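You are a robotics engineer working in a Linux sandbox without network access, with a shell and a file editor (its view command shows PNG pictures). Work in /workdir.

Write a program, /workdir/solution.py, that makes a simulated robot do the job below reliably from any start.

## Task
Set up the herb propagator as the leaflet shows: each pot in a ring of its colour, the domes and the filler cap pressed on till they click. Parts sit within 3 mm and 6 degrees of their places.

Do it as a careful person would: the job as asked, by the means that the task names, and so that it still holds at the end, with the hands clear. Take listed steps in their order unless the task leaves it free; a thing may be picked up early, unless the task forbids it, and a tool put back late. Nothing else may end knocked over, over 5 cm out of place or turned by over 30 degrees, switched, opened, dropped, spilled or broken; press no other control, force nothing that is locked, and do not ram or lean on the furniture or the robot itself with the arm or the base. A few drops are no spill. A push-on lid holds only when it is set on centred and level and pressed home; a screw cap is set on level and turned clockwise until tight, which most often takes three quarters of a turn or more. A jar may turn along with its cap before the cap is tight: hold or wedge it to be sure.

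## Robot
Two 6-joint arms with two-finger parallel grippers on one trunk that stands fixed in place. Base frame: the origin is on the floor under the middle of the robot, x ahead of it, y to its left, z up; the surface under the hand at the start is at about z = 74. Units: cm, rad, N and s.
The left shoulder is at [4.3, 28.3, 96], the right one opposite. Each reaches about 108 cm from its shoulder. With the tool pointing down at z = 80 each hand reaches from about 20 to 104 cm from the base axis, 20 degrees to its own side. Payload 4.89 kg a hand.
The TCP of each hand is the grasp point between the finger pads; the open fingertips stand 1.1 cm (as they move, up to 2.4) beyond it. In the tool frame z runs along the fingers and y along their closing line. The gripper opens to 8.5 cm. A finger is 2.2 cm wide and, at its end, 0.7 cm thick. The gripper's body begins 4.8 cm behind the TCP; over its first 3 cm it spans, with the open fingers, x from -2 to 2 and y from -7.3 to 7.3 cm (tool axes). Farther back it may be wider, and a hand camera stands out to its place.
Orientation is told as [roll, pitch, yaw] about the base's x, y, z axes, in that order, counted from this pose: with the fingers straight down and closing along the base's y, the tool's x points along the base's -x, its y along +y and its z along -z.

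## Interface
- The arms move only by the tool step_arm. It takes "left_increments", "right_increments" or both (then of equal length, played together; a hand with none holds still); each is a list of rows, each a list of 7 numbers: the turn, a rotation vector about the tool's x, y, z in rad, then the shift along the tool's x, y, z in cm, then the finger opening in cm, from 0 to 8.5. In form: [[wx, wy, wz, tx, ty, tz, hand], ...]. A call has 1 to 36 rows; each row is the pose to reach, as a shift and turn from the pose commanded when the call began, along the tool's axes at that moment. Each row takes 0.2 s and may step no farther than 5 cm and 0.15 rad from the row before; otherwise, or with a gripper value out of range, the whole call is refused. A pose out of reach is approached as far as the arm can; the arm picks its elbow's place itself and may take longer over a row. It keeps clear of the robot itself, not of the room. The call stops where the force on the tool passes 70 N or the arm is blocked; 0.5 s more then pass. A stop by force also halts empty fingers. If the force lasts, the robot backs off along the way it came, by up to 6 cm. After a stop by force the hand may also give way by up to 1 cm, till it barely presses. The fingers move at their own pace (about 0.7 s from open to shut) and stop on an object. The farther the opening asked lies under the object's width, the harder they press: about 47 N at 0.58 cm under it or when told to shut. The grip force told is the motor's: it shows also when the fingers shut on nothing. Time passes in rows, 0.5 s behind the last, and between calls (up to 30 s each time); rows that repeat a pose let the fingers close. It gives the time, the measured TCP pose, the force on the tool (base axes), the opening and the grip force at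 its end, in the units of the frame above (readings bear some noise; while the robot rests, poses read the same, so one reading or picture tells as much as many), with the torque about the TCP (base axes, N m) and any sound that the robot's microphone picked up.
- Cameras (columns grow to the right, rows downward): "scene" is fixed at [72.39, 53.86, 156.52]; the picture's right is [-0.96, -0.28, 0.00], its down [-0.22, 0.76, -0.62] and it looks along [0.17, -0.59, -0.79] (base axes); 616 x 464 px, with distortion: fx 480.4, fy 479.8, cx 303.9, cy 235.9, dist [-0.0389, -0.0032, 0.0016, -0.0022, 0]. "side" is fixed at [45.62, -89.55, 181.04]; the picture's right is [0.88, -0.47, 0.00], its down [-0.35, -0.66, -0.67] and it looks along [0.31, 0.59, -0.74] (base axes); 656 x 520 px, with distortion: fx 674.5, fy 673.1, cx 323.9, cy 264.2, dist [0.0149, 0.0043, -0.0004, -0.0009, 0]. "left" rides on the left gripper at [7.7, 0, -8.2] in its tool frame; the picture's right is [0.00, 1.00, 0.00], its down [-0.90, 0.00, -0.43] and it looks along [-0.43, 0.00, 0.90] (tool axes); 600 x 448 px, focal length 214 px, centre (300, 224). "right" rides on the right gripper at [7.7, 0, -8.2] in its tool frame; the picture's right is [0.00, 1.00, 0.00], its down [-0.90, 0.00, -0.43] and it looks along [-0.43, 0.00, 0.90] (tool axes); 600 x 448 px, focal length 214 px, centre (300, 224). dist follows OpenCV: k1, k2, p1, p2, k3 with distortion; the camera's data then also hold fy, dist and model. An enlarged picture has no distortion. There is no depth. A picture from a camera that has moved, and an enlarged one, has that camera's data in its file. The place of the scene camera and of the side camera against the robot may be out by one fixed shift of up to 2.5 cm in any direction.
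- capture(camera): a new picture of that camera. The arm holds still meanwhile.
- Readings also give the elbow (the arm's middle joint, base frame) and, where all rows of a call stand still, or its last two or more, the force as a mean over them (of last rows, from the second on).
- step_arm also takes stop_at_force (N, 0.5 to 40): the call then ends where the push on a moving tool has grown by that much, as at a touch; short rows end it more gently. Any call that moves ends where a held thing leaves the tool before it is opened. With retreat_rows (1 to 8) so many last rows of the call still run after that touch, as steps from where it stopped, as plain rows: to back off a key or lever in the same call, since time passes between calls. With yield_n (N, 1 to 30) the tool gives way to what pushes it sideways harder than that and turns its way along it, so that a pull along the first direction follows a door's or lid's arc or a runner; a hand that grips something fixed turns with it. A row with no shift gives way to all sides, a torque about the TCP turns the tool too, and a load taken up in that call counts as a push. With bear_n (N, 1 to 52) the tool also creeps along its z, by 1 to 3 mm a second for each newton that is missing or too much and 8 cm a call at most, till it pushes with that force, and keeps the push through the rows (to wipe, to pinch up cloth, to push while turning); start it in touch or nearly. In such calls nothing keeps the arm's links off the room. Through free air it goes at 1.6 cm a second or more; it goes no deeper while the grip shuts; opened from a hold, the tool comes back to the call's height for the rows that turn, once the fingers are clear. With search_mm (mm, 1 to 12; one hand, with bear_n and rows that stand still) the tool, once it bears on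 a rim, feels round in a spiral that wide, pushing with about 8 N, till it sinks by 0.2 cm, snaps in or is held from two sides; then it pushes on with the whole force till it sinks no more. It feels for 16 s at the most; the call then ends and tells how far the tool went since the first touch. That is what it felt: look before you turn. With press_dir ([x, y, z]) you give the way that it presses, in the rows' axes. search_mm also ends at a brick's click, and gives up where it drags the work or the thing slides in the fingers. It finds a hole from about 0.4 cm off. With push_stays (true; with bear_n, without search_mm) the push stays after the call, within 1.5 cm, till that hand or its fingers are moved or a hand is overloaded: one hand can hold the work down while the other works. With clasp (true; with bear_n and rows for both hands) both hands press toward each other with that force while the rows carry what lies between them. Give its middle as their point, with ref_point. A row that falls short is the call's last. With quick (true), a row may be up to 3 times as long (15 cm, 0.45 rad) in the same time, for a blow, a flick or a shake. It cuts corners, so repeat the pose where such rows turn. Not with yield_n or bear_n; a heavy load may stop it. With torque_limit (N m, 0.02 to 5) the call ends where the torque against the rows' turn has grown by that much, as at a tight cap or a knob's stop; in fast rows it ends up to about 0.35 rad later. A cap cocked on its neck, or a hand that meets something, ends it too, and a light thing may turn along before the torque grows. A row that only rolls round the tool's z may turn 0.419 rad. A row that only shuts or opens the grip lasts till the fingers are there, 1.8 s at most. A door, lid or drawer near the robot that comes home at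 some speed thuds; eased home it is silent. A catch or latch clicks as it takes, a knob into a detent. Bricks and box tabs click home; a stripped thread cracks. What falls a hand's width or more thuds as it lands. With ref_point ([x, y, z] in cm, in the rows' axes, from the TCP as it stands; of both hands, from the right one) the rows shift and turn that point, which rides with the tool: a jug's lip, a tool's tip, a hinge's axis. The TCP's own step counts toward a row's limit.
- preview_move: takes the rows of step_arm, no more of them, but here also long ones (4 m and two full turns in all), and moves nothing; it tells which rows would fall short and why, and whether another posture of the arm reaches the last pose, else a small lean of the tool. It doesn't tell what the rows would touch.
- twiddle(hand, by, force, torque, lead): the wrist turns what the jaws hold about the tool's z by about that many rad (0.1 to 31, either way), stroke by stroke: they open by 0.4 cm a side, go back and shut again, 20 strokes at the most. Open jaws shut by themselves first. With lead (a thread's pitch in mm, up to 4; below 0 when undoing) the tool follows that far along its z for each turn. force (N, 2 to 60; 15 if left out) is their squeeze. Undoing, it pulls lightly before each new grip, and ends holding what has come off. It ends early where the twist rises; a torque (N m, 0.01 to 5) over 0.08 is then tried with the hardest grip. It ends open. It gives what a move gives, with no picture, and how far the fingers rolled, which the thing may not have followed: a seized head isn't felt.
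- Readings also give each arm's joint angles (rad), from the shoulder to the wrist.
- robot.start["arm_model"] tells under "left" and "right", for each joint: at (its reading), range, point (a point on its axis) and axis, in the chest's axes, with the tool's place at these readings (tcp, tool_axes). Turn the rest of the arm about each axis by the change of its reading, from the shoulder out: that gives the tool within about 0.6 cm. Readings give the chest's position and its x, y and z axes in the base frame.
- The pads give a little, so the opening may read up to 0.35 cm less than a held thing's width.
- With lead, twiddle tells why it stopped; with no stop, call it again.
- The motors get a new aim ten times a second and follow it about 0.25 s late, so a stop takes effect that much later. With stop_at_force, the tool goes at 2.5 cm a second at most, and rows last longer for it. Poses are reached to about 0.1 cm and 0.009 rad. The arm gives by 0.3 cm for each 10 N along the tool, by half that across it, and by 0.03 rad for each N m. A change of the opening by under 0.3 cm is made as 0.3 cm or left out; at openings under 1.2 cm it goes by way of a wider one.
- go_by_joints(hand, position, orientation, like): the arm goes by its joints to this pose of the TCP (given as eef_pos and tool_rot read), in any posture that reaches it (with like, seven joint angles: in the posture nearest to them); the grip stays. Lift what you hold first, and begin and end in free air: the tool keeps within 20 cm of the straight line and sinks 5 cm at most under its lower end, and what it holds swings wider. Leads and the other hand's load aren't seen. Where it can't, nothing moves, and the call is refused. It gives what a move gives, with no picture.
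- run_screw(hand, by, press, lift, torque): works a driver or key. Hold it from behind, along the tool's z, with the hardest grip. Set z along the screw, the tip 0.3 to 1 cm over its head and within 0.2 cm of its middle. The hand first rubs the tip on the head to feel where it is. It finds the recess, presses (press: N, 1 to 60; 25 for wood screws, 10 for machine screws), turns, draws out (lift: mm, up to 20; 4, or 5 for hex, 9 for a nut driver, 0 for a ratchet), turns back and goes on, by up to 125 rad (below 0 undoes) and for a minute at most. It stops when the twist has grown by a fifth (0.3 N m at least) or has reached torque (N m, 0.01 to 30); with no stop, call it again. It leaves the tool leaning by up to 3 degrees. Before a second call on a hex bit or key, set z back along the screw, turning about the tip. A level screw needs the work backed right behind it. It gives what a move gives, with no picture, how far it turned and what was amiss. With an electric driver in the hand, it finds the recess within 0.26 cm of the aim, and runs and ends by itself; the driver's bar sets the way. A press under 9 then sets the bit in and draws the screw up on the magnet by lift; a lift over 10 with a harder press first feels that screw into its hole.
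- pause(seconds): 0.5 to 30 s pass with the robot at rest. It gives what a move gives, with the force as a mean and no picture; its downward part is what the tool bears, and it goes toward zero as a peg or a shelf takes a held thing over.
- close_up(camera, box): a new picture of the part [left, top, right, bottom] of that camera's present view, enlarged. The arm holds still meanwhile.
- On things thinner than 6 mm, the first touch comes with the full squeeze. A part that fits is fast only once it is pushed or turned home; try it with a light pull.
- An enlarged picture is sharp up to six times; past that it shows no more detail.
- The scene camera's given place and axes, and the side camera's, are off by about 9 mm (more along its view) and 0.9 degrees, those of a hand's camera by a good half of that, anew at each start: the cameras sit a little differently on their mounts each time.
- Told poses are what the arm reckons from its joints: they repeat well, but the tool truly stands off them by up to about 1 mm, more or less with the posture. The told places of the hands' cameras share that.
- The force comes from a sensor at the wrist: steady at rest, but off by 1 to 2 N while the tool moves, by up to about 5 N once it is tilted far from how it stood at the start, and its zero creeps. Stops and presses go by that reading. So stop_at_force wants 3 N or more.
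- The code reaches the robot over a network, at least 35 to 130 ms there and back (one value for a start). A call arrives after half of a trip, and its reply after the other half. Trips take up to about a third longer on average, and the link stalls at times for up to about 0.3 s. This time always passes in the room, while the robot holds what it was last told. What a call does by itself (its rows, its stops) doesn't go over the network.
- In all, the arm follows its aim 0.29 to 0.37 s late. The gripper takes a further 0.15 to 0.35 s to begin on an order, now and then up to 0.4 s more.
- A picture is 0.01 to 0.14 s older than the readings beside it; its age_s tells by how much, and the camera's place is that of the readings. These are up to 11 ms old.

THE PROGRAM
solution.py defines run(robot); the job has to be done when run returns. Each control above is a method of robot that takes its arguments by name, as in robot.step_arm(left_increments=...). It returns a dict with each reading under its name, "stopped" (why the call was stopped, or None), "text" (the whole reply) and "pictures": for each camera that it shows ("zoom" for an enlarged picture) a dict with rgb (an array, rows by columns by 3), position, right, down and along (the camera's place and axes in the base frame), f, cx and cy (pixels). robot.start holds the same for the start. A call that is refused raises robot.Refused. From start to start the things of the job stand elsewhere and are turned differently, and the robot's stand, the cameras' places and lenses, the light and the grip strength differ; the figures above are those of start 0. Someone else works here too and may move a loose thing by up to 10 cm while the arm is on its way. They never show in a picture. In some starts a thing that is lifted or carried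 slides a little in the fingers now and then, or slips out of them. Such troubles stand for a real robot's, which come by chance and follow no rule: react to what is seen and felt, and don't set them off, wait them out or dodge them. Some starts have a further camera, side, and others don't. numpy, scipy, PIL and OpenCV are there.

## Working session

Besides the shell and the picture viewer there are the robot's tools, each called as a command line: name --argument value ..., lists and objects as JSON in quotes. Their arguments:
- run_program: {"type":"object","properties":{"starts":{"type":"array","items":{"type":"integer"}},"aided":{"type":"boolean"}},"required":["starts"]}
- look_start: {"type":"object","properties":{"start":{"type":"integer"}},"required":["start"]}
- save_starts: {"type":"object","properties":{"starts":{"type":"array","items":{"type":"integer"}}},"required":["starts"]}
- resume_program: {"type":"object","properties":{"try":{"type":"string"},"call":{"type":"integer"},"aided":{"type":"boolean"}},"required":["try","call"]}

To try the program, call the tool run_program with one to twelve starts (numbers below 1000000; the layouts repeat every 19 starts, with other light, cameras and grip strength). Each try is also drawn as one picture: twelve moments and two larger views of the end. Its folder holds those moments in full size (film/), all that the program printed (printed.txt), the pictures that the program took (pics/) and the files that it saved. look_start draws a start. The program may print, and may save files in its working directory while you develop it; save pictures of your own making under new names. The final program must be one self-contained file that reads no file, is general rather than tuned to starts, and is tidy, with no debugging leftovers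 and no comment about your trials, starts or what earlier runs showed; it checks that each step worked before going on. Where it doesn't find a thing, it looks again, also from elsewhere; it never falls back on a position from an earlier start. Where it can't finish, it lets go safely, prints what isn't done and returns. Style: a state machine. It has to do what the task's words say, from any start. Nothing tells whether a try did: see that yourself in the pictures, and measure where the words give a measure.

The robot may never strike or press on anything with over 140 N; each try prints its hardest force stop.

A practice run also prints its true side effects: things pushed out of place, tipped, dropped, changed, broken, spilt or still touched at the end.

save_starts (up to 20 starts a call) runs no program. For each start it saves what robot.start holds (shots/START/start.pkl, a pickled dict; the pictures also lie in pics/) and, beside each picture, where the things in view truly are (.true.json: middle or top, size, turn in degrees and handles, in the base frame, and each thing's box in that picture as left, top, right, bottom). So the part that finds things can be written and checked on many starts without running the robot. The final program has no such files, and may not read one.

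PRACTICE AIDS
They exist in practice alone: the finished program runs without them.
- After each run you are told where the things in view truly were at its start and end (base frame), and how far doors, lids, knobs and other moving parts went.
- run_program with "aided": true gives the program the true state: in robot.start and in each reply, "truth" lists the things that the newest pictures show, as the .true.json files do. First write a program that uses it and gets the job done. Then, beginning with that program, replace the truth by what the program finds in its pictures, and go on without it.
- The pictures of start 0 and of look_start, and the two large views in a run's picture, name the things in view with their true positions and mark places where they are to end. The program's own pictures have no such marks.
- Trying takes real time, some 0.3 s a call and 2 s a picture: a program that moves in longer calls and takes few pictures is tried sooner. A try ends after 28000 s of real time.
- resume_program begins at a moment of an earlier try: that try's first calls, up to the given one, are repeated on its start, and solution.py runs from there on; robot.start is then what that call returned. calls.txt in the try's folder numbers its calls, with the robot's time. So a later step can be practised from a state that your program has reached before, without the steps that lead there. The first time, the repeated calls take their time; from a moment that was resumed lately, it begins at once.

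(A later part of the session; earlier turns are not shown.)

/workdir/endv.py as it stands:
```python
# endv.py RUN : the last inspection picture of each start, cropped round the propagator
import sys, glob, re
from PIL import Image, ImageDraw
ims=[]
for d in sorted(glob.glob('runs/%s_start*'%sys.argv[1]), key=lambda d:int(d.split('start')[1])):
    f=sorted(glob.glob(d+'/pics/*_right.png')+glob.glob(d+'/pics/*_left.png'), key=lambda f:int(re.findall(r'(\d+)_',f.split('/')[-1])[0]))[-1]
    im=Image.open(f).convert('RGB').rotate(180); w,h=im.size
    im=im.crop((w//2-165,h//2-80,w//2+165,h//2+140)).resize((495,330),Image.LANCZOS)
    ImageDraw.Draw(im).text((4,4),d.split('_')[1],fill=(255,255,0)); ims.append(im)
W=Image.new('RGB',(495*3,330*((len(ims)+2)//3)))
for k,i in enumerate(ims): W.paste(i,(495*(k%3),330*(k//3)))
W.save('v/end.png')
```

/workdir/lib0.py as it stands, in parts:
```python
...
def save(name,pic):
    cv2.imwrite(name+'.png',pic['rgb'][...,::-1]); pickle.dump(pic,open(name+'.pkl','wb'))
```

View /workdir/v/end.png

```bash
cd /workdir && python endv.py 039 && ls runs/039_start85 runs/039_start85/film
```

```text
runs/039_start85:
calls.txt
film
film.png
pics
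printed.txt
solution.py

runs/039_start85/film:
00_0s.png
01_29s.png
02_57s.png
03_89s.png
04_119s.png
05_157s.png
06_199s.png
07_254s.png
08_315s.png
09_410s.png
10_507s.png
11_624s.png
```

View /workdir/v/end.png

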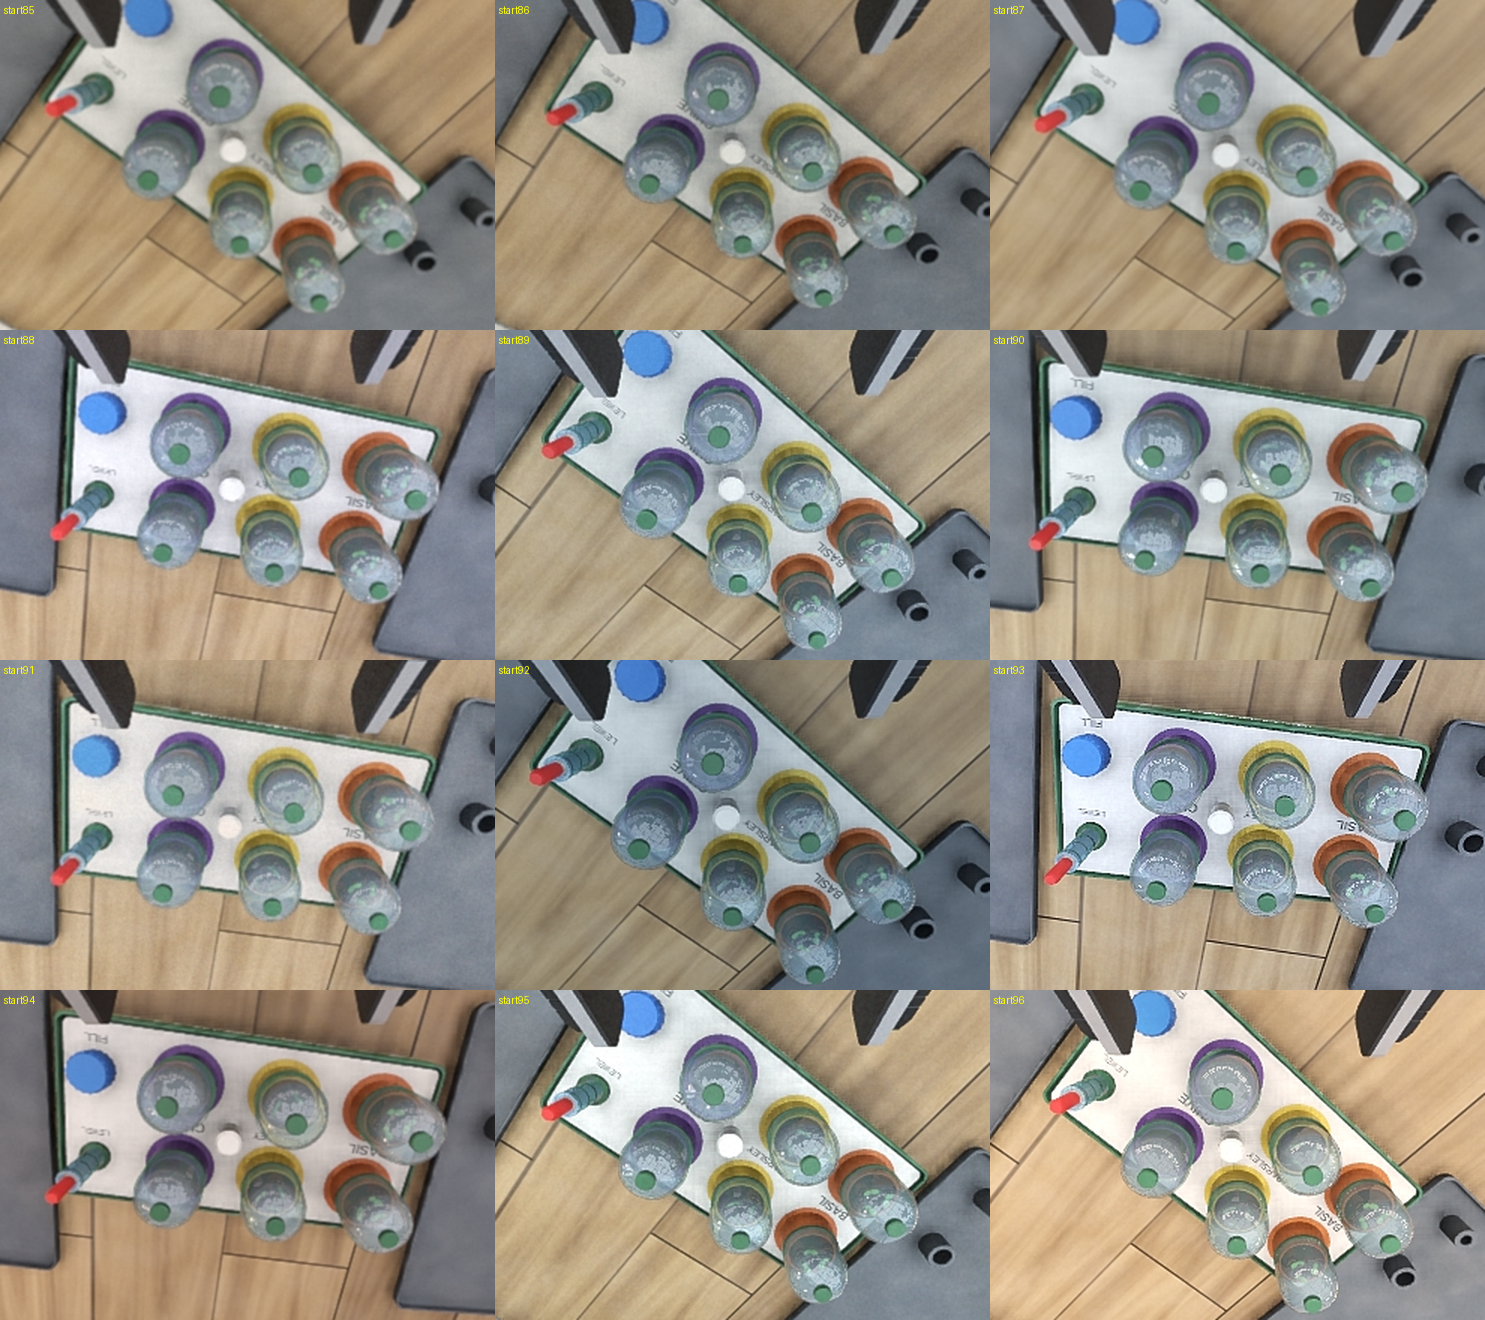

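```bash
cd /workdir; head -c 1500 runs/039_start89/calls.txt; echo; for d in runs/039_start*; do echo $d $(wc -l < $d/calls.txt) $(grep -ci "left the tool\|thud" $d/calls.txt) $(grep -ci "snap\|click" $d/calls.txt) "$(cat $d/printed.txt | tr '\n' ' ')"; done; cmp solution.py runs/039_start85/solution.py && echo same
```

```text
1 1.9 s step_arm
2 7.2 s step_arm
3 7.3 s capture
4 9.2 s step_arm
5 9.2 s capture
6 11.1 s step_arm
7 11.2 s capture
8 14.3 s step_arm
9 14.3 s capture
10 17.4 s step_arm
11 17.5 s capture
12 21.0 s step_arm
13 21.1 s capture
14 28.8 s step_arm
15 28.9 s capture
16 30.6 s step_arm
17 30.7 s close_up
18 32.6 s step_arm
19 32.7 s close_up
20 36.8 s step_arm
21 38.6 s step_arm
22 38.7 s capture
23 38.9 s close_up
24 43.3 s step_arm
25 43.3 s close_up
26 44.9 s step_arm
27 46.8 s step_arm
28 50.3 s step_arm
29 50.3 s capture
30 50.4 s close_up
31 52.1 s step_arm
32 54.0 s step_arm
33 56.8 s step_arm
34 58.1 s step_arm
35 59.5 s step_arm
36 59.5 s capture
37 60.9 s step_arm
38 64.6 s step_arm
39 68.9 s step_arm
40 68.9 s capture
41 70.6 s step_arm
42 70.6 s capture
43 72.5 s step_arm
44 72.6 s capture
45 75.7 s step_arm
46 75.8 s capture
47 78.9 s step_arm
48 78.9 s capture
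49 82.4 s step_arm
50 82.5 s capture
51 89.0 s step_arm
52 95.3 s step_arm
53 97.8 s step_arm
54 97.8 s capture
55 100.2 s step_arm
56 101.3 s step_arm
57 102.8 s step_arm
58 102.8 s capture
59 103.0 s close_up
60 107.4 s step_arm
61 107.4 s close_up
62 109.0 s step_arm
63 110.3 s step_arm
64 116.2 s step_arm
65 116.2 s close_up
66 119.6 s step_arm
67 119.6 s close_up
68 121.7 s step_arm
69 121.8 s close_up
70 133.1 s step_arm
71 135.2 s step_arm
72 135.3 s capture
73 135.5 s close_up
74 139.8 s step_arm
75 139.8 s close_up
76 141.4 s step_arm
77 143.1 s step_arm
78 147.0 s step_arm
79 149.0 s step_arm
80 149.
runs/039_start85 378 0 0 The propagator is set up. 
runs/039_start86 360 0 0 The propagator is set up. 
runs/039_start87 378 0 0 The propagator is set up. 
runs/039_start88 379 0 0 The propagator is set up. 
runs/039_start89 403 0 0 The propagator is set up. 
runs/039_start90 366 0 0 The propagator is set up. 
runs/039_start91 367 0 0 The propagator is set up. 
runs/039_start92 365 0 0 The propagator is set up. 
runs/039_start93 369 0 0 The propagator is set up. 
runs/039_start94 381 0 0 The propagator is set up. 
runs/039_start95 362 0 0 The propagator is set up. 
runs/039_start96 360 0 0 The propagator is set up. 
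same
```

```bash
cd /workdir && sed -n 140,666p src/a_vision.py
```

```text
def cylinder(radius, low, high, x=0.0, y=0.0):
    return Solid(place(x, y, (low + high) / 2), np.array([radius, radius, (high - low) / 2]), True)


def block(length, width, low, high, x=0.0, y=0.0):
    return Solid(place(x, y, (low + high) / 2), np.array([length, width, high - low]) / 2)


def lathe(*profile, x=0.0, y=0.0, count=72):
    angle = np.arange(count) * 2 * np.pi / count
    return np.vstack([np.column_stack([x + r * np.cos(angle), y + r * np.sin(angle), np.full(count, z)])
                      for r, z in profile])


def rounded_plate(length, width, radius, *heights):
    corner = lathe(*[(radius, z) for z in heights], count=26)
    return corner + np.sign(corner) * [length / 2 - radius, width / 2 - radius, 0]


# ---------------------------------------------------------------- the hand

CAMERA_SLANT = np.arcsin(0.43)
CAMERA_MOUNT = Pose(np.array([7.683, 0.0, -8.155]),
                    turn([0, -CAMERA_SLANT, 0]) @ np.array([[0.0, -1, 0], [1, 0, 0], [0, 0, 1]]))
PAD_HALF_WIDTH = 1.1


def fingertip(gap):
    """How far the fingertips stand beyond the TCP; they swing on a four-bar link."""
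    return np.sqrt(5.75 ** 2 - (gap / 2 - 0.57) ** 2) - 3.3


def finger_solids(gap):
    """The fingers, their links and the palm in the tool frame."""
    half, tip = gap / 2, fingertip(gap)
    elbow = (5.9 + 0.15 * half, -6.5 - 0.6 * half)
    links = [((half + 0.38, tip), (half + 0.38, tip - 3.8), 0.36, PAD_HALF_WIDTH),
             ((half + 0.7, tip - 0.9), (half + 0.95, tip - 3.8), 0.4, 0.8),
             ((half + 0.1, tip - 4.45), (half + 3.1, tip - 5.15), 0.65, 1.35),
             ((1.2, -8.2), (half + 0.8, tip - 3.95), 0.65, 1.95),
             ((half + 2.3, tip - 4.9), elbow, 0.6, 1.3),
             ((3.0, -8.35), elbow, 0.7, 1.3)]
    solids = [block(3.2, 4.8, -8.0, -4.8), block(6.6, 7.6, -14.0, -6.8)]
    for start, end, thick, wide in links:
        for side in (1, -1):
            a, b = np.array([0, side * start[0], start[1]]), np.array([0, side * end[0], end[1]])
            along = unit(b - a)
            axes = np.column_stack([[1, 0, 0], along, np.cross([1, 0, 0], along)])
            solids.append(Solid(Pose((a + b) / 2, axes), np.array([wide, np.linalg.norm(b - a) / 2, thick])))
    return solids


# ---------------------------------------------------------------- the parts

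NEAR, FAR = -1, 1
ALL_ROUND, ABOVE, HIGH, LOW = (-1, 1), (0, 1), (0.3, 1), (-1, 0.3)


@dataclass
class Outline:
    """The convex outline of some points, with the colours on its two sides.

    It counts only where it lies clear of the solids in apart, only while the sine of the camera's
    elevation over the part is within facing, and with side set only on its half near to or far
    from the camera. worth is how much it speaks against the part when it doesn't show.
    """
    points: np.ndarray
    inside: str
    outside: str = None
    apart: tuple = ()
    facing: tuple = ALL_ROUND
    side: int = 0
    count: int = 48
    worth: float = 1.0

    def faces(self, elevation_sine):
        return self.facing[0] <= elevation_sine <= self.facing[1]


@dataclass
class Marks:
    """What gives a part away in a top view: (colour, weight, x, y) at one height, blurred."""
    height: float
    blur: float
    points: list
    yaws: tuple = (0.0,)


def ring_of(colour, weight, radius):
    return [(colour, weight / 8, x, y) for x, y, _ in lathe((radius, 0), count=8)]


def spot(colour, height, radius):
    return Marks(height, 0.25, ring_of(colour, 1, 0.6 * radius) + ring_of(colour, -1, 1.5 * radius + 0.9))


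@dataclass(eq=False)
class Model:
    """A kind of part, with its z along its axis.

    band is the stretch of the axis that the pads may hold, width the part's width there and
    squeeze how much narrower the fingers are told to go; a fallen part is taken by its waist.
    In its place it reaches down by depth into what takes it; it is lowered till it touches or
    is only shy above home.
    """
    name: str
    outlines: list
    solids: list
    marks: Marks
    band: tuple = (0.0, 0.0)
    width: float = 0.0
    squeeze: float = 1.0
    depth: float = 0.0
    waist: float = None
    grip_x: float = 0.0
    clicks: bool = False
    shy: float = -0.8

    @property
    def points(self):
        return self.surface(3.0)

    @property
    def colour(self):
        return self.outlines[0].inside

    @property
    def height(self):
        return self.points[:, 2].max()

    @property
    def edges(self):
        return np.vstack([outline.points for outline in self.outlines])

    def surface(self, spacing):
        return np.vstack([solid.surface(spacing) for solid in self.solids])

    def placed(self, pose):
        return [solid.placed(pose) for solid in self.solids]

    def middle(self, pose):
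        return pose.point([0, 0, self.height / 2])


RINGS = [(colour, x, y) for colour, x in (("orange", -10.4), ("yellow", -2.8), ("purple", 4.8)) for y in (3.6, -3.6)]
FILL, LEVEL = (11.8, -3.6), (11.8, 3.6)
DECK_THICKNESS = 0.4
LEDGE_HEIGHT = 3.8


def trough_model():
    """The trough's frame is that of the deck on its ledges."""
    outline = Outline(rounded_plate(29.25, 15.15, 0.8, 0.1 - LEDGE_HEIGHT, 0.3), "any green", count=200)
    walls = [block(29.2, 0.3, -LEDGE_HEIGHT, 0.4, y=y) for y in (7.45, -7.45)]
    walls += [block(0.3, 15.2, -LEDGE_HEIGHT, 0.4, x=x) for x in (14.45, -14.45)]
    marks = [("green", weight / 26, x, y) for weight, margin in ((1, -1.5), (-1, 2.5))
             for x, y, _ in rounded_plate(29.2 + 2 * margin, 15.2 + 2 * margin, 5.0, 0)]
    return Model("trough", [outline], walls, Marks(-1.5, 1.0, marks, np.radians(np.arange(-180, 0, 4))))


def deck_model():
    knob = cylinder(1.0, 0, 2.5, x=1.0)
    outlines = [Outline(lathe((2.9, 0), x=x, y=y), colour, "pale", (knob,), ABOVE) for colour, x, y in RINGS]
    outlines += [Outline(lathe((radius, 0), x=x, y=y), "darker", "pale", (), ABOVE, NEAR, 24)
                 for radius, (x, y) in ((1.3, FILL), (0.9, LEVEL))]
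    outlines.append(Outline(rounded_plate(28.4, 14.4, 0.5, 0.0), "lighter", None, (), ABOVE, FAR, 120))
    marks = [(colour, 2.5, x, y) for colour, x, y in RINGS]
    marks += [("pale", 0.2, x, y) for x, y in ((-6.6, 0), (1, 0), (8.6, 0), (12, 0), (9.2, 5.5), (9.2, -5.5))]
    return Model("deck", outlines, [block(28.4, 14.4, -DECK_THICKNESS, 0), knob],
                 Marks(0, 2.3, marks, np.radians(np.arange(-180, 180, 4))),
                 band=(0.45, 2.4), width=2.0, depth=0.8, grip_x=1.0)


def pot_model(colour):
    body, collar, neck = cylinder(1.9, 0, 3.0), cylinder(2.4, 3.0, 4.8), cylinder(2.1, 4.8, 5.4)
    outlines = [Outline(lathe((1.55, 0.0), (2.1, 3.0)), colour, apart=(collar,)),
                Outline(lathe((2.4, 3.0), (2.39, 4.76)), colour, apart=(body, neck), worth=0.5),
                Outline(lathe((2.15, 5.0), (2.0, 5.4)), colour, apart=(collar,)),
                Outline(lathe((1.9, 5.39)), "soil", colour, (), ABOVE, NEAR),
                Outline(lathe((1.9, 5.26)), "soil", colour, (), ABOVE, FAR)]
    marks = Marks(5.2, 0.25, ring_of(colour, 1.2, 2.15) + ring_of("soil", 1, 1.3) + ring_of(colour, -0.5, 4.0))
    return Model(colour + " pot", outlines, [body, collar, neck, cylinder(1.5, 5.4, 6.6)], marks,
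                 band=(3.25, 4.8), width=4.8, squeeze=0.3, depth=3.0, waist=3.9)


def dome_model():
    wall, top, knob = cylinder(2.4, 0.3, 3.0), cylinder(1.8, 3.0, 4.2), cylinder(0.62, 4.2, 4.8)
    rim = lathe((2.39, 0.0), (2.39, 0.27))
    outlines = [Outline(lathe((0.64, 4.4), (0.64, 4.75), (0.6, 4.8)), "green", facing=ABOVE),
                Outline(rim, "green", None, (wall, top), HIGH, count=72, worth=0.15),
                Outline(rim, "any green", facing=LOW, count=72)]
    return Model("dome", outlines, [cylinder(2.45, 0, 3.0), top, knob], spot("green", 4.7, 0.62),
                 band=(0.65, 2.7), width=4.85, squeeze=0.4, depth=0.6, waist=1.5, clicks=True, shy=0.7)


def cap_model():
    plug, head = cylinder(1.17, 0, 0.8), cylinder(1.6, 0.8, 2.4)
    outlines = [Outline(lathe((1.59, 0.8), (1.59, 2.1), (1.4, 2.4)), "blue", None, (plug,), (-0.6, 1), count=72),
                Outline(lathe((1.17, 0.0), (1.17, 0.8)), "blue", apart=(head,)),
                Outline(lathe((1.57, 0.8)), "blue", None, (plug,), (-1, -0.6)),
                Outline(lathe((1.15, 0.0)), "blue", "blue", facing=(-1, -0.6))]
    return Model("filler cap", outlines, [plug, head], spot("blue", 2.0, 1.5),
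                 band=(1.1, 2.35), width=3.2, depth=0.8, waist=1.3, clicks=True)


def tube_model():
    lower, flange, upper = cylinder(0.83, 0, 3.2), cylinder(1.25, 3.2, 3.65), cylinder(0.83, 3.65, 7.6)
    outlines = [Outline(lathe((1.25, 3.2), (1.25, 3.7)), "green", apart=(upper,)),
                Outline(lathe((0.85, 3.65), (0.85, 7.6)), "glass", apart=(flange,)),
                Outline(lathe((0.85, 0.0), (0.85, 3.2)), "glass", apart=(flange, upper))]
    marks = Marks(3.5, 0.25, ring_of("green", 1.4, 1.05) + ring_of("green", -1, 2.6))
    return Model("gauge tube", outlines, [lower, flange, upper], marks,
                 band=(5.4, 7.5), width=1.65, depth=3.2, waist=1.6)


def float_model():
    shaft, tip = cylinder(0.5, 0, 7.9), cylinder(0.5, 7.9, 9.9)
    outlines = [Outline(lathe((0.48, 7.9), (0.48, 9.7), (0.36, 9.9)), "red"),
                Outline(lathe((0.48, 0.0), (0.48, 7.9)), "grey", apart=(tip,), count=72)]
    return Model("float", outlines, [shaft, tip], spot("red", 9.0, 0.5),
                 band=(8.1, 9.75), width=1.0, depth=7.8, waist=4.5)


TROUGH, DECK, DOME = trough_model(), deck_model(), dome_model()
CAP, TUBE, FLOAT = cap_model(), tube_model(), float_model()
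POTS = {colour: pot_model(colour) for colour in ("orange", "yellow", "purple")}
HOLDER = cylinder(1.3, 0, 2.0)


# ---------------------------------------------------------------- pictures

HUES = {"orange": (21, 14, 0.42), "yellow": (53, 11, 0.42), "purple": (272, 28, 0.25), "blue": (214, 16, 0.5),
        "green": (145, 27, 0.24), "any green": (124, 44, 0.22), "red": (357, 13, 0.48), "glass": (205, 28, 0.12)}
GAMMA = 2.2


def to_hsv(rgb):
    return cv2.cvtColor(np.ascontiguousarray(rgb, np.float32), cv2.COLOR_RGB2HSV)


def likeness(hsv, colour):
    """How well white-balanced pixels match a named colour, from 0 to 1."""
    hue, saturation, value = np.moveaxis(hsv, -1, 0)
    if colour == "pale":
        return ramp(saturation, 0.3, 0.15) * ramp(value, 0.35, 0.5)
    if colour == "grey":
        return ramp(saturation, 0.3, 0.15) * ramp(value, 0.25, 0.4)
    if colour == "soil":
        return ramp(value, 0.5, 0.38) * ramp(saturation, 0.68, 0.55)
    middle, spread, least = HUES[colour]
    off = np.abs((hue - middle + 180) % 360 - 180)
    return ramp(off, spread + 4, spread - 3) * ramp(saturation, least - 0.07, least + 0.07) * ramp(value, 0.07, 0.14)


def edge_likeness(inner, outer, outline):
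    """How well pairs of pixels match the two sides of an outline."""
    a, b = to_hsv(inner), to_hsv(outer)
    if outline.inside == "darker":
        return ramp(a[..., 2] / (b[..., 2] + 1e-3), 0.9, 0.75) * likeness(b, outline.outside)
    if outline.inside == "lighter":
        return ramp(b[..., 2] / (a[..., 2] + 1e-3), 0.9, 0.75) * likeness(a, "pale")
    if outline.inside in ("grey", "glass"):
        return likeness(a, outline.inside)
    beside = likeness(b, outline.outside) if outline.outside else 1 - likeness(b, outline.inside)
    return likeness(a, outline.inside) * beside


@dataclass
class Camera:
    """What has been learnt about a hand camera."""
    mount: Pose = field(default_factory=lambda: CAMERA_MOUNT)
    gain: np.ndarray = field(default_factory=lambda: np.ones(3, np.float32))
    calibrated: bool = False


class Picture:
    def __init__(self, shot, camera, gap):
        self.camera = camera
        self.pixels = shot["rgb"].astype(np.float32) / 255
        self.focal = shot["f"]
        self.centre = np.array([shot["cx"], shot["cy"]]) - 0.5
        self.size = np.array(self.pixels.shape[1::-1])
        told = Rotation.from_matrix(np.column_stack([shot["right"], shot["down"], shot["along"]])).as_matrix()
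        self.tool = Pose(np.array(shot["position"], float), told) @ CAMERA_MOUNT.inverse()
        self.fingers = [solid.placed(self.tool) for solid in finger_solids(gap)]

    @property
    def eye(self):
        return self.tool @ self.camera.mount

    def project(self, points):
        p = self.eye.local(points)
        depth = np.maximum(p[:, 2], 0.1)
        return self.centre + self.focal * p[:, :2] / depth[:, None], depth

    def sample(self, uv):
        u, v = np.moveaxis(uv.astype(np.float32), -1, 0)
        return cv2.remap(self.pixels, u, v, cv2.INTER_LINEAR, borderMode=cv2.BORDER_REPLICATE) * self.camera.gain

    def shows(self, points, screens=()):
        uv, depth = self.project(points)
        seen = (depth > 1) & (uv > 3).all(1) & (uv < self.size - 4).all(1)
        eye = self.eye.at
        for solid in [*self.fingers, *screens]:
            seen[seen] = ~solid.crossed(eye, points[seen], 0.08)
        return seen


# ---------------------------------------------------------------- fitting outlines

@dataclass
class Edges:
    """Outline points (in the part's frame) with the edges that a picture shows for them."""
    picture: Picture
    points: np.ndarray
    normals: np.ndarray
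    found: np.ndarray
    weights: np.ndarray
    outline: np.ndarray


def trace(picture, outline, pose):
    """Evenly spaced points of an outline as the picture sees it, with their outward normals."""
    uv, depth = picture.project(pose.point(outline.points))
    hull = cv2.convexHull(uv.astype(np.float32), returnPoints=False)[:, 0]
    first, second = hull, np.roll(hull, -1)
    sides = uv[second] - uv[first]
    lengths = np.linalg.norm(sides, axis=1) + 1e-9
    ends = np.cumsum(lengths)
    along = (np.arange(outline.count) + 0.5) * ends[-1] / outline.count
    k = np.searchsorted(ends, along)
    share = 1 - (ends[k] - along) / lengths[k]
    share = share * depth[first[k]] / (share * depth[first[k]] + (1 - share) * depth[second[k]])
    points = outline.points[first[k]] * (1 - share[:, None]) + outline.points[second[k]] * share[:, None]
    normals = sides[k, ::-1] * [1, -1] / lengths[k, None]
    world, eye = pose.point(points), picture.eye.at
    keep = np.full(len(points), outline.faces(unit(eye - world.mean(0)) @ pose.axis))
    for solid in outline.apart:
        keep &= ~solid.crossed(pose.local(eye), points, 0.03, beyond=True)
    if outline.side:
        rise = picture.project(world + 0.1 * pose.axis)[0] - picture.project(world)[0]
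        keep &= outline.side * (rise * normals).sum(1) > 0
    return points[keep], normals[keep]


def find_edges(picture, uv, normals, outline, reach):
    """The best matching edge within reach (pixels) along each normal, and how well it matches."""
    step = max(0.5, reach / 20)
    side = max(2, int(round(2.0 / step)))
    span = int(np.ceil(reach / step)) + side
    offsets = np.arange(-span, span + 1) * step
    line = uv[:, None] + offsets[None, :, None] * normals[:, None]
    across = (normals[:, ::-1] * [1, -1])[:, None]
    profile = sum(picture.sample(line + shift * across) for shift in (-1.2, 0, 1.2)) / 3
    inner, outer, middle = profile[:, :-2 * side], profile[:, 2 * side:], offsets[side:-side]
    contrast = np.linalg.norm(inner - outer, axis=2)
    match = edge_likeness(inner, outer, outline) * ramp(contrast, 0.03, 0.1)
    best = (match * np.sqrt(contrast) * np.exp(-0.5 * (middle / reach) ** 2)).argmax(1)
    rows, between, offset = np.arange(len(uv)), offsets[1:] - step / 2, middle[best]
    fall = np.maximum(-np.diff(np.einsum("nkc,nc->nk", profile ** GAMMA, (inner - outer)[rows, best])), 0) ** 2
    for _ in range(3):
        near = (fall + 1e-12) * np.exp(-0.5 * ((between - offset[:, None]) / (0.8 * side * step)) ** 2)
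        offset = near @ between / near.sum(1)
    return uv + offset[:, None] * normals, match[rows, best]


def observe(picture, model, pose, reach, screens):
    traced = [trace(picture, outline, pose) for outline in model.outlines]
    points, normals = np.vstack([t[0] for t in traced]), np.vstack([t[1] for t in traced])
    index = np.repeat(np.arange(len(traced)), [len(t[0]) for t in traced])
    seen = picture.shows(pose.point(points), screens)
    points, normals, index = points[seen], normals[seen], index[seen]
    uv, depth = picture.project(pose.point(points))
    weights = np.zeros(len(points))
    for k in np.unique(index):
        own = index == k
        pixels = np.clip(reach * picture.focal / depth[own].mean(), 2, 90)
        uv[own], weights[own] = find_edges(picture, uv[own], normals[own], model.outlines[k], pixels)
    return Edges(picture, points, normals, uv, weights, index)


def misfit(edges, pose):
    """Edge errors in pixels, their gradients by the points' places, and the points."""
    picture, world = edges.picture, pose.point(edges.points)
    uv, depth = picture.project(world)
    gradient = np.column_stack([picture.focal * edges.normals, -(edges.normals * (uv - picture.centre)).sum(1)])
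    return ((uv - edges.found) * edges.normals).sum(1), gradient / depth[:, None] @ picture.eye.axes.T, world


@dataclass
class Fit:
    pose: Pose
    matched: np.ndarray
    seen: np.ndarray
    score: float


def best_first(fits):
    return sorted(fits, key=lambda found: -found.score)


def fit(model, guess, pictures, slack, reach=0.6, screens=(), frame=None, camera=None):
    """Move a part from its guessed pose till its outlines lie on the pictures' edges.

    slack is the guess's uncertainty along and about the axes of frame. With a camera given,
    its place on the hand is fitted too.
    """
    frame = np.eye(3) if frame is None else frame
    pivot = np.array([0, 0, sum(model.band) / 2])
    sigma = np.r_[slack, [1.0, 1.0, 1.0, 0.02, 0.02, 0.02] if camera else []]
    change, pose, mount = np.zeros(len(sigma)), guess, camera.mount if camera else None
    reaches = [reach] + [r for r in (1.0, 0.6, 0.35, 0.2, 0.12) if r < reach]
    for reach in reaches:
        views = [observe(picture, model, pose, reach, screens) for picture in pictures]
        for _ in range(4):
            normal, pull = np.diag(sigma ** -2.0), change / sigma ** 2
            for edges in views:
                error, gradient, world = misfit(edges, pose)
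                columns = [gradient @ frame, np.cross(world - pose.point(pivot), gradient) @ frame]
                if camera:
                    tool, eye = edges.picture.tool, edges.picture.eye
                    columns += [-gradient @ tool.axes, -np.cross(world - eye.at, gradient) @ tool.axes]
                jacobian = np.hstack(columns)
                scale = np.maximum(0.6, 0.25 * reach * np.linalg.norm(gradient, axis=1))
                weight = edges.weights / (1 + (error / scale) ** 2) / (3 * scale ** 2)
                normal += jacobian.T @ (jacobian * weight[:, None])
                pull += jacobian.T @ (error * weight)
            change -= np.linalg.solve(normal, pull)
            axes = turn(frame @ change[3:6]) @ guess.axes
            pose = Pose(guess.point(pivot) + frame @ change[:3] - axes @ pivot, axes)
            if camera:
                camera.mount = Pose(mount.at + change[6:9], turn(change[9:]) @ mount.axes)
    matched, seen = np.zeros((2, len(model.outlines)))
    for picture in pictures:
        edges = observe(picture, model, pose, 0.15, screens)
        error, gradient, _ = misfit(edges, pose)
        close = np.abs(error) < np.maximum(1.2, 0.07 * np.linalg.norm(gradient, axis=1))
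        np.add.at(matched, edges.outline, close & (edges.weights > 0.3))
        np.add.at(seen, edges.outline, 1)
    worth = np.array([outline.worth for outline in model.outlines])
    return Fit(pose, matched, seen, matched @ worth / (seen @ worth + 6))


# ---------------------------------------------------------------- finding parts

CELL = 0.25
WORK_AREA = np.stack(np.meshgrid(np.arange(56, 118, CELL), np.arange(-72, 72, CELL), indexing="ij"), -1)


def top_view(picture, height):
    """The work area's colours, were everything at the given height."""
    points = np.dstack([WORK_AREA, np.full(WORK_AREA.shape[:2], height)])
    uv, depth = picture.project(points.reshape(-1, 3))
    inside = (depth > 1) & (uv > 0).all(1) & (uv < picture.size).all(1)
    view = picture.sample(np.clip(uv, 0, 2000).reshape(WORK_AREA.shape))
    return to_hsv(view), inside.reshape(view.shape[:2])


def sightings(model, picture, height, count):
    """The poses, likeliest first, at which an upright part with its origin at that height may be."""
    marks = model.marks
    hsv, inside = top_view(picture, height + marks.height)
    maps = {colour: cv2.GaussianBlur(likeness(hsv, colour) * inside, (0, 0), marks.blur / CELL)
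            for colour in {point[0] for point in marks.points}}
    best, best_yaw = np.zeros((2, *inside.shape), np.float32)
    for yaw in marks.yaws:
        sums, axes = dict.fromkeys(maps, 0), turn(yaw * UP)[:2, :2]
        for colour, weight, x, y in marks.points:
            sums[colour] += weight * np.roll(maps[colour], -np.round(axes @ [x, y] / CELL).astype(int), (0, 1))
        score = np.clip(list(sums.values()), 0, 1.5).prod(0) ** (1 / len(sums))
        best_yaw[score > best] = yaw
        best = np.maximum(best, score)
    peaks = np.argwhere((best > 0.25) & (best == ndimage.maximum_filter(best, 11)))
    peaks = sorted(map(tuple, peaks), key=lambda cell: -best[cell])[:count]
    return [place(*WORK_AREA[cell], height, best_yaw[cell]) for cell in peaks]


def white_gain(picture, deck=None):
    """Gains that make the deck's white neutral or, till the deck is found, the palest things in view."""
    if deck is None:
        darkest = picture.pixels.min(2)
        white = picture.pixels[darkest >= np.percentile(darkest, 97)]
    else:
        points = deck.point([[x, y, 0] for x in (-13.6, -6.6, 8.6, 9.6, 13.6)
                             for y in (-6.4, -5.8, -0.4, 0.4, 5.8, 6.4)])
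        white = picture.sample(picture.project(points[picture.shows(points)])[0][None])[0] / picture.camera.gain
    return (0.92 / np.median(white, axis=0)).astype(np.float32)


def strays(model, picture, points, known):
    """Which points of a grid the picture shows in the part's colour, with no known solid in line."""
    flat = points.reshape(-1, 3)
    uv, depth = picture.project(flat)
    hsv = to_hsv(picture.sample(np.clip(uv, 0, 2000).reshape(len(points), -1, 2)))
    hit = (likeness(hsv, model.colour).ravel() > 0.5) & (depth > 1) & (uv > 0).all(1) & (uv < picture.size).all(1)
    for solid in known:
        hit[hit] = ~solid.crossed(picture.eye.at, flat[hit], 0.4, beyond=True)
    return hit.reshape(points.shape[:-1]).astype(np.float32)


def stray_spots(model, picture, height, known):
    """Where a fallen part may lie, each with the share of the view there that has its colour."""
    points = np.dstack([WORK_AREA, np.full(WORK_AREA.shape[:2], height)])
    cover = cv2.GaussianBlur(strays(model, picture, points, known), (0, 0), 1.5 / CELL)
    peaks = np.argwhere((cover > 0.025) & (cover == ndimage.maximum_filter(cover, 25)))
    return [(cover[cell], points[cell]) for cell in map(tuple, peaks)]


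def any_way_up(model, spot, pictures, known, table):
    """The poses, likeliest first, in which a round part may lie within 5 cm of a spot."""
    span, heights = np.arange(-9, 9, CELL), np.arange(-4, 15, CELL)
    grid = np.stack(np.meshgrid(spot[0] + span, spot[1] + span, table + heights, indexing="ij"), -1)
    votes = ndimage.gaussian_filter(sum(strays(model, picture, grid, known) for picture in pictures), 1.0)
    cells = np.arange(votes.size).reshape(votes.shape)[16:-16:2, 16:-16:2, 16:-16:2].ravel()
    middles, strides = grid.reshape(-1, 3)[cells], np.array(votes.strides) // votes.itemsize
    edges, guesses = model.edges, []
    for lean in np.radians(np.arange(0, 181, 18)):
        coloured = np.vstack([outline.points[::3] for outline in model.outlines
                              if model.colour in outline.inside and outline.faces(np.cos(lean))])
        middle = (coloured.min(0) + coloured.max(0)) / 2
        for heading in np.linspace(0, 2 * np.pi, int(1 + 19 * np.sin(lean)), endpoint=False):
            axes = turn(heading * UP) @ turn([0, lean, 0])
            offsets = np.unique(np.round((coloured - middle) @ axes.T / CELL).astype(int) @ strides)
            score = votes.ravel()[cells[:, None] + offsets].mean(1)
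            score *= middles[:, 2] + ((edges - middle) @ axes[2]).min() > table - 1.0
            guesses.append((score.max(), Pose(middles[score.argmax()] - axes @ middle, axes)))
    return [pose for _, pose in sorted(guesses, key=lambda guess: -guess[0])]
```

```bash
cd /workdir && python - <<'EOF'
import glob,difflib
def seq(s):
    L=[l.split() for l in open(f'runs/039_start{s}/calls.txt')]
    return ''.join({'step_arm':'.','capture':'C','close_up':'z'}[l[3]] for l in L),[float(l[1]) for l in L]
for s in range(85,97):
    q,t=seq(s)
    print(s,q.count('C'),q.count('z'),q.count('.'),'tiles',q.count('zzzz'),'examine',q.count('.z.z.z'))
for s in (96,89,94,85,87,88):
    print(s); q=seq(s)[0]; print(q)
EOF
```

```text
85 74 70 234 tiles 0 examine 1
86 73 65 222 tiles 0 examine 0
87 75 66 237 tiles 0 examine 0
88 75 70 234 tiles 0 examine 1
89 79 77 247 tiles 0 examine 2
90 74 66 226 tiles 0 examine 0
91 74 65 228 tiles 0 examine 0
92 74 65 226 tiles 0 examine 0
93 74 65 230 tiles 0 examine 0
94 75 70 236 tiles 0 examine 1
95 74 65 223 tiles 0 examine 0
96 72 65 223 tiles 0 examine 0
96
..C.C.C.C.C.C.C.z.z..Cz.z...Cz.....C...C.C.C.C.C.C...Cz.z....Cz...Cz.....C...C..C.Cz.z....Cz...Cz..Cz.z....Cz...Cz..Cz.z....Cz...Cz..Cz.z....Cz...Cz..Cz.z....Cz...Cz..Cz.z....Cz...Cz..Cz.z....Cz...Cz.....C..Cz.z....Cz...Cz.....C..Cz.z....Cz...Cz....C..Cz.z....Cz...Cz......C..Cz.z....Cz...Cz....C..Cz.z....Cz...Cz.....C..Cz.z....Cz...Cz...Cz.z....Cz...Cz.C.C..
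89
..C.C.C.C.C.C.C.z.z..Cz.z...Cz.....C...C.C.C.C.C.C...C...Cz.z...z.z.z..Cz.z....Cz...Cz..C.C..z.z.zC.Cz.z....Cz...Cz....C..C.Cz.z....Cz...Cz..Cz.z....Cz...Cz..Cz.z....Cz...Cz..Cz.z....Cz...Cz..Cz.z....Cz...Cz..Cz.z....Cz...Cz..Cz.z....Cz...Cz......C..Cz.z....Cz...Cz.....C..Cz.z....Cz...Cz....C..Cz.z....Cz...Cz.....C..Cz.z....Cz...Cz....C..Cz.z....Cz...Cz......C..Cz.z....Cz...Cz...Cz.z....Cz...Cz.C.C..
94
..C.C.C.C.C.C.C.z.z..Cz.z...Cz.....C...C.C.C.C.C.C...Cz.z....Cz...Cz....C...C..C..C..C.Cz.z....Cz...Cz..Cz.z..z.z.z.Cz.z....Cz...Cz..Cz.z....Cz...Cz..Cz.z....Cz...Cz..Cz.z....Cz...Cz..Cz.z....Cz...Cz..Cz.z....Cz...Cz.....C..Cz.z....Cz...Cz.....C..Cz.z....Cz...Cz.....C..Cz.z....Cz...Cz.....C..Cz.z....Cz...Cz......C..Cz.z....Cz...Cz......C...Cz.z....Cz...Cz...Cz.z....Cz...Cz.C.C..
85
..C.C.C.C.C.C.C.z.z..Cz.z...Cz.....C...C.C.C.C.C.C...Cz.z...z.z.z.C..Cz.z....Cz...Cz.....C...C..C.Cz.z....Cz...Cz..Cz.z.....Cz...Cz..Cz.z....Cz...Cz..Cz.z....Cz...Cz..Cz.z....Cz...Cz..Cz.z.....Cz...Cz..Cz.z....Cz...Cz....C..Cz.z....Cz...Cz.....C..Cz.z....Cz...Cz......C..Cz.z....Cz...Cz.....C..Cz.z....Cz...Cz.....C..Cz.z....Cz...Cz....C..Cz.z....Cz...Cz...Cz.z....Cz...Cz.C.C..
87
..C.C.C.C.C.C.C.z.z..Cz.z...Cz.....C...C.C.C.C.C.C...Cz.z....Cz...Cz....C...C..C..C..C..Cz.z....Cz...Cz..Cz.z....Cz...Cz..Cz.z.....Cz...Cz..Cz.z....Cz...Cz..Cz.z.....Cz...Cz..Cz.z....Cz...Cz..Cz.z....Cz...Cz......C..Cz.z....Cz...Cz......C..Cz.z....Cz...Cz......C..Cz.z....Cz...Cz.....C..Cz.z....Cz...Cz.....C..Cz.z....Cz...Cz.....C..Cz.z....Cz.....Cz...Cz..Cz.z....Cz...Cz.C.C..
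88
..C.C.C.C.C.C.C.z.z..Cz.z...Cz.....C...C.C.C.C.C.C...Cz.z....Cz...Cz.....C..C..C..C..C.Cz.z....Cz...Cz.Cz.z..z.z.z.Cz.z.....Cz...Cz.Cz.z.....Cz...Cz.Cz.z....Cz...Cz.Cz.z....Cz...Cz..Cz.z.....Cz...Cz..Cz.z....Cz...Cz.....C..Cz.z....Cz...Cz....C..Cz.z....Cz...Cz.....C...Cz.z....Cz...Cz.....C..Cz.z....Cz...Cz......C...Cz.z....Cz...Cz.....C..Cz.z....Cz...Cz...Cz.z....Cz...Cz.C.C..
```

```bash
cd /workdir && python - <<'EOF'
import glob,os,re
from PIL import Image, ImageDraw
def seq(s):
    L=[l.split() for l in open(f'runs/039_start{s}/calls.txt')]
    return ''.join({'step_arm':'.','capture':'C','close_up':'z'}[l[3]] for l in L)
def pics(s):
    return [f for f in sorted(glob.glob(f'runs/039_start{s}/pics/*.png'),key=lambda f:int(os.path.basename(f).split('_')[0])) if not os.path.basename(f).startswith('000')]
rows=[]
for s,which,before in ((85,0,3),(88,0,3),(94,0,3),(89,0,3),(89,1,5)):
    q=seq(s); at=[m.start() for m in re.finditer(r'(?=\.z\.z\.z)',q)][which]
    k=len(q[:at].replace('.','')); P=pics(s)
    idx=list(range(k-before,k+3))
    if before==5: idx=[k-5,k-4,k-3,k,k+1,k+2]
    rows.append([(s,i,P[i]) for i in idx])
W=Image.new('RGB',(300*6,224*len(rows)))
for r,row in enumerate(rows):
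    for c,(s,i,f) in enumerate(row):
        im=Image.open(f).convert('RGB').resize((300,224),Image.LANCZOS); ImageDraw.Draw(im).text((4,4),f'{s} p{i}',fill=(255,255,0)); W.paste(im,(300*c,224*r))
W.save('v/a.png')
EOF
```

```text
(no output)
```

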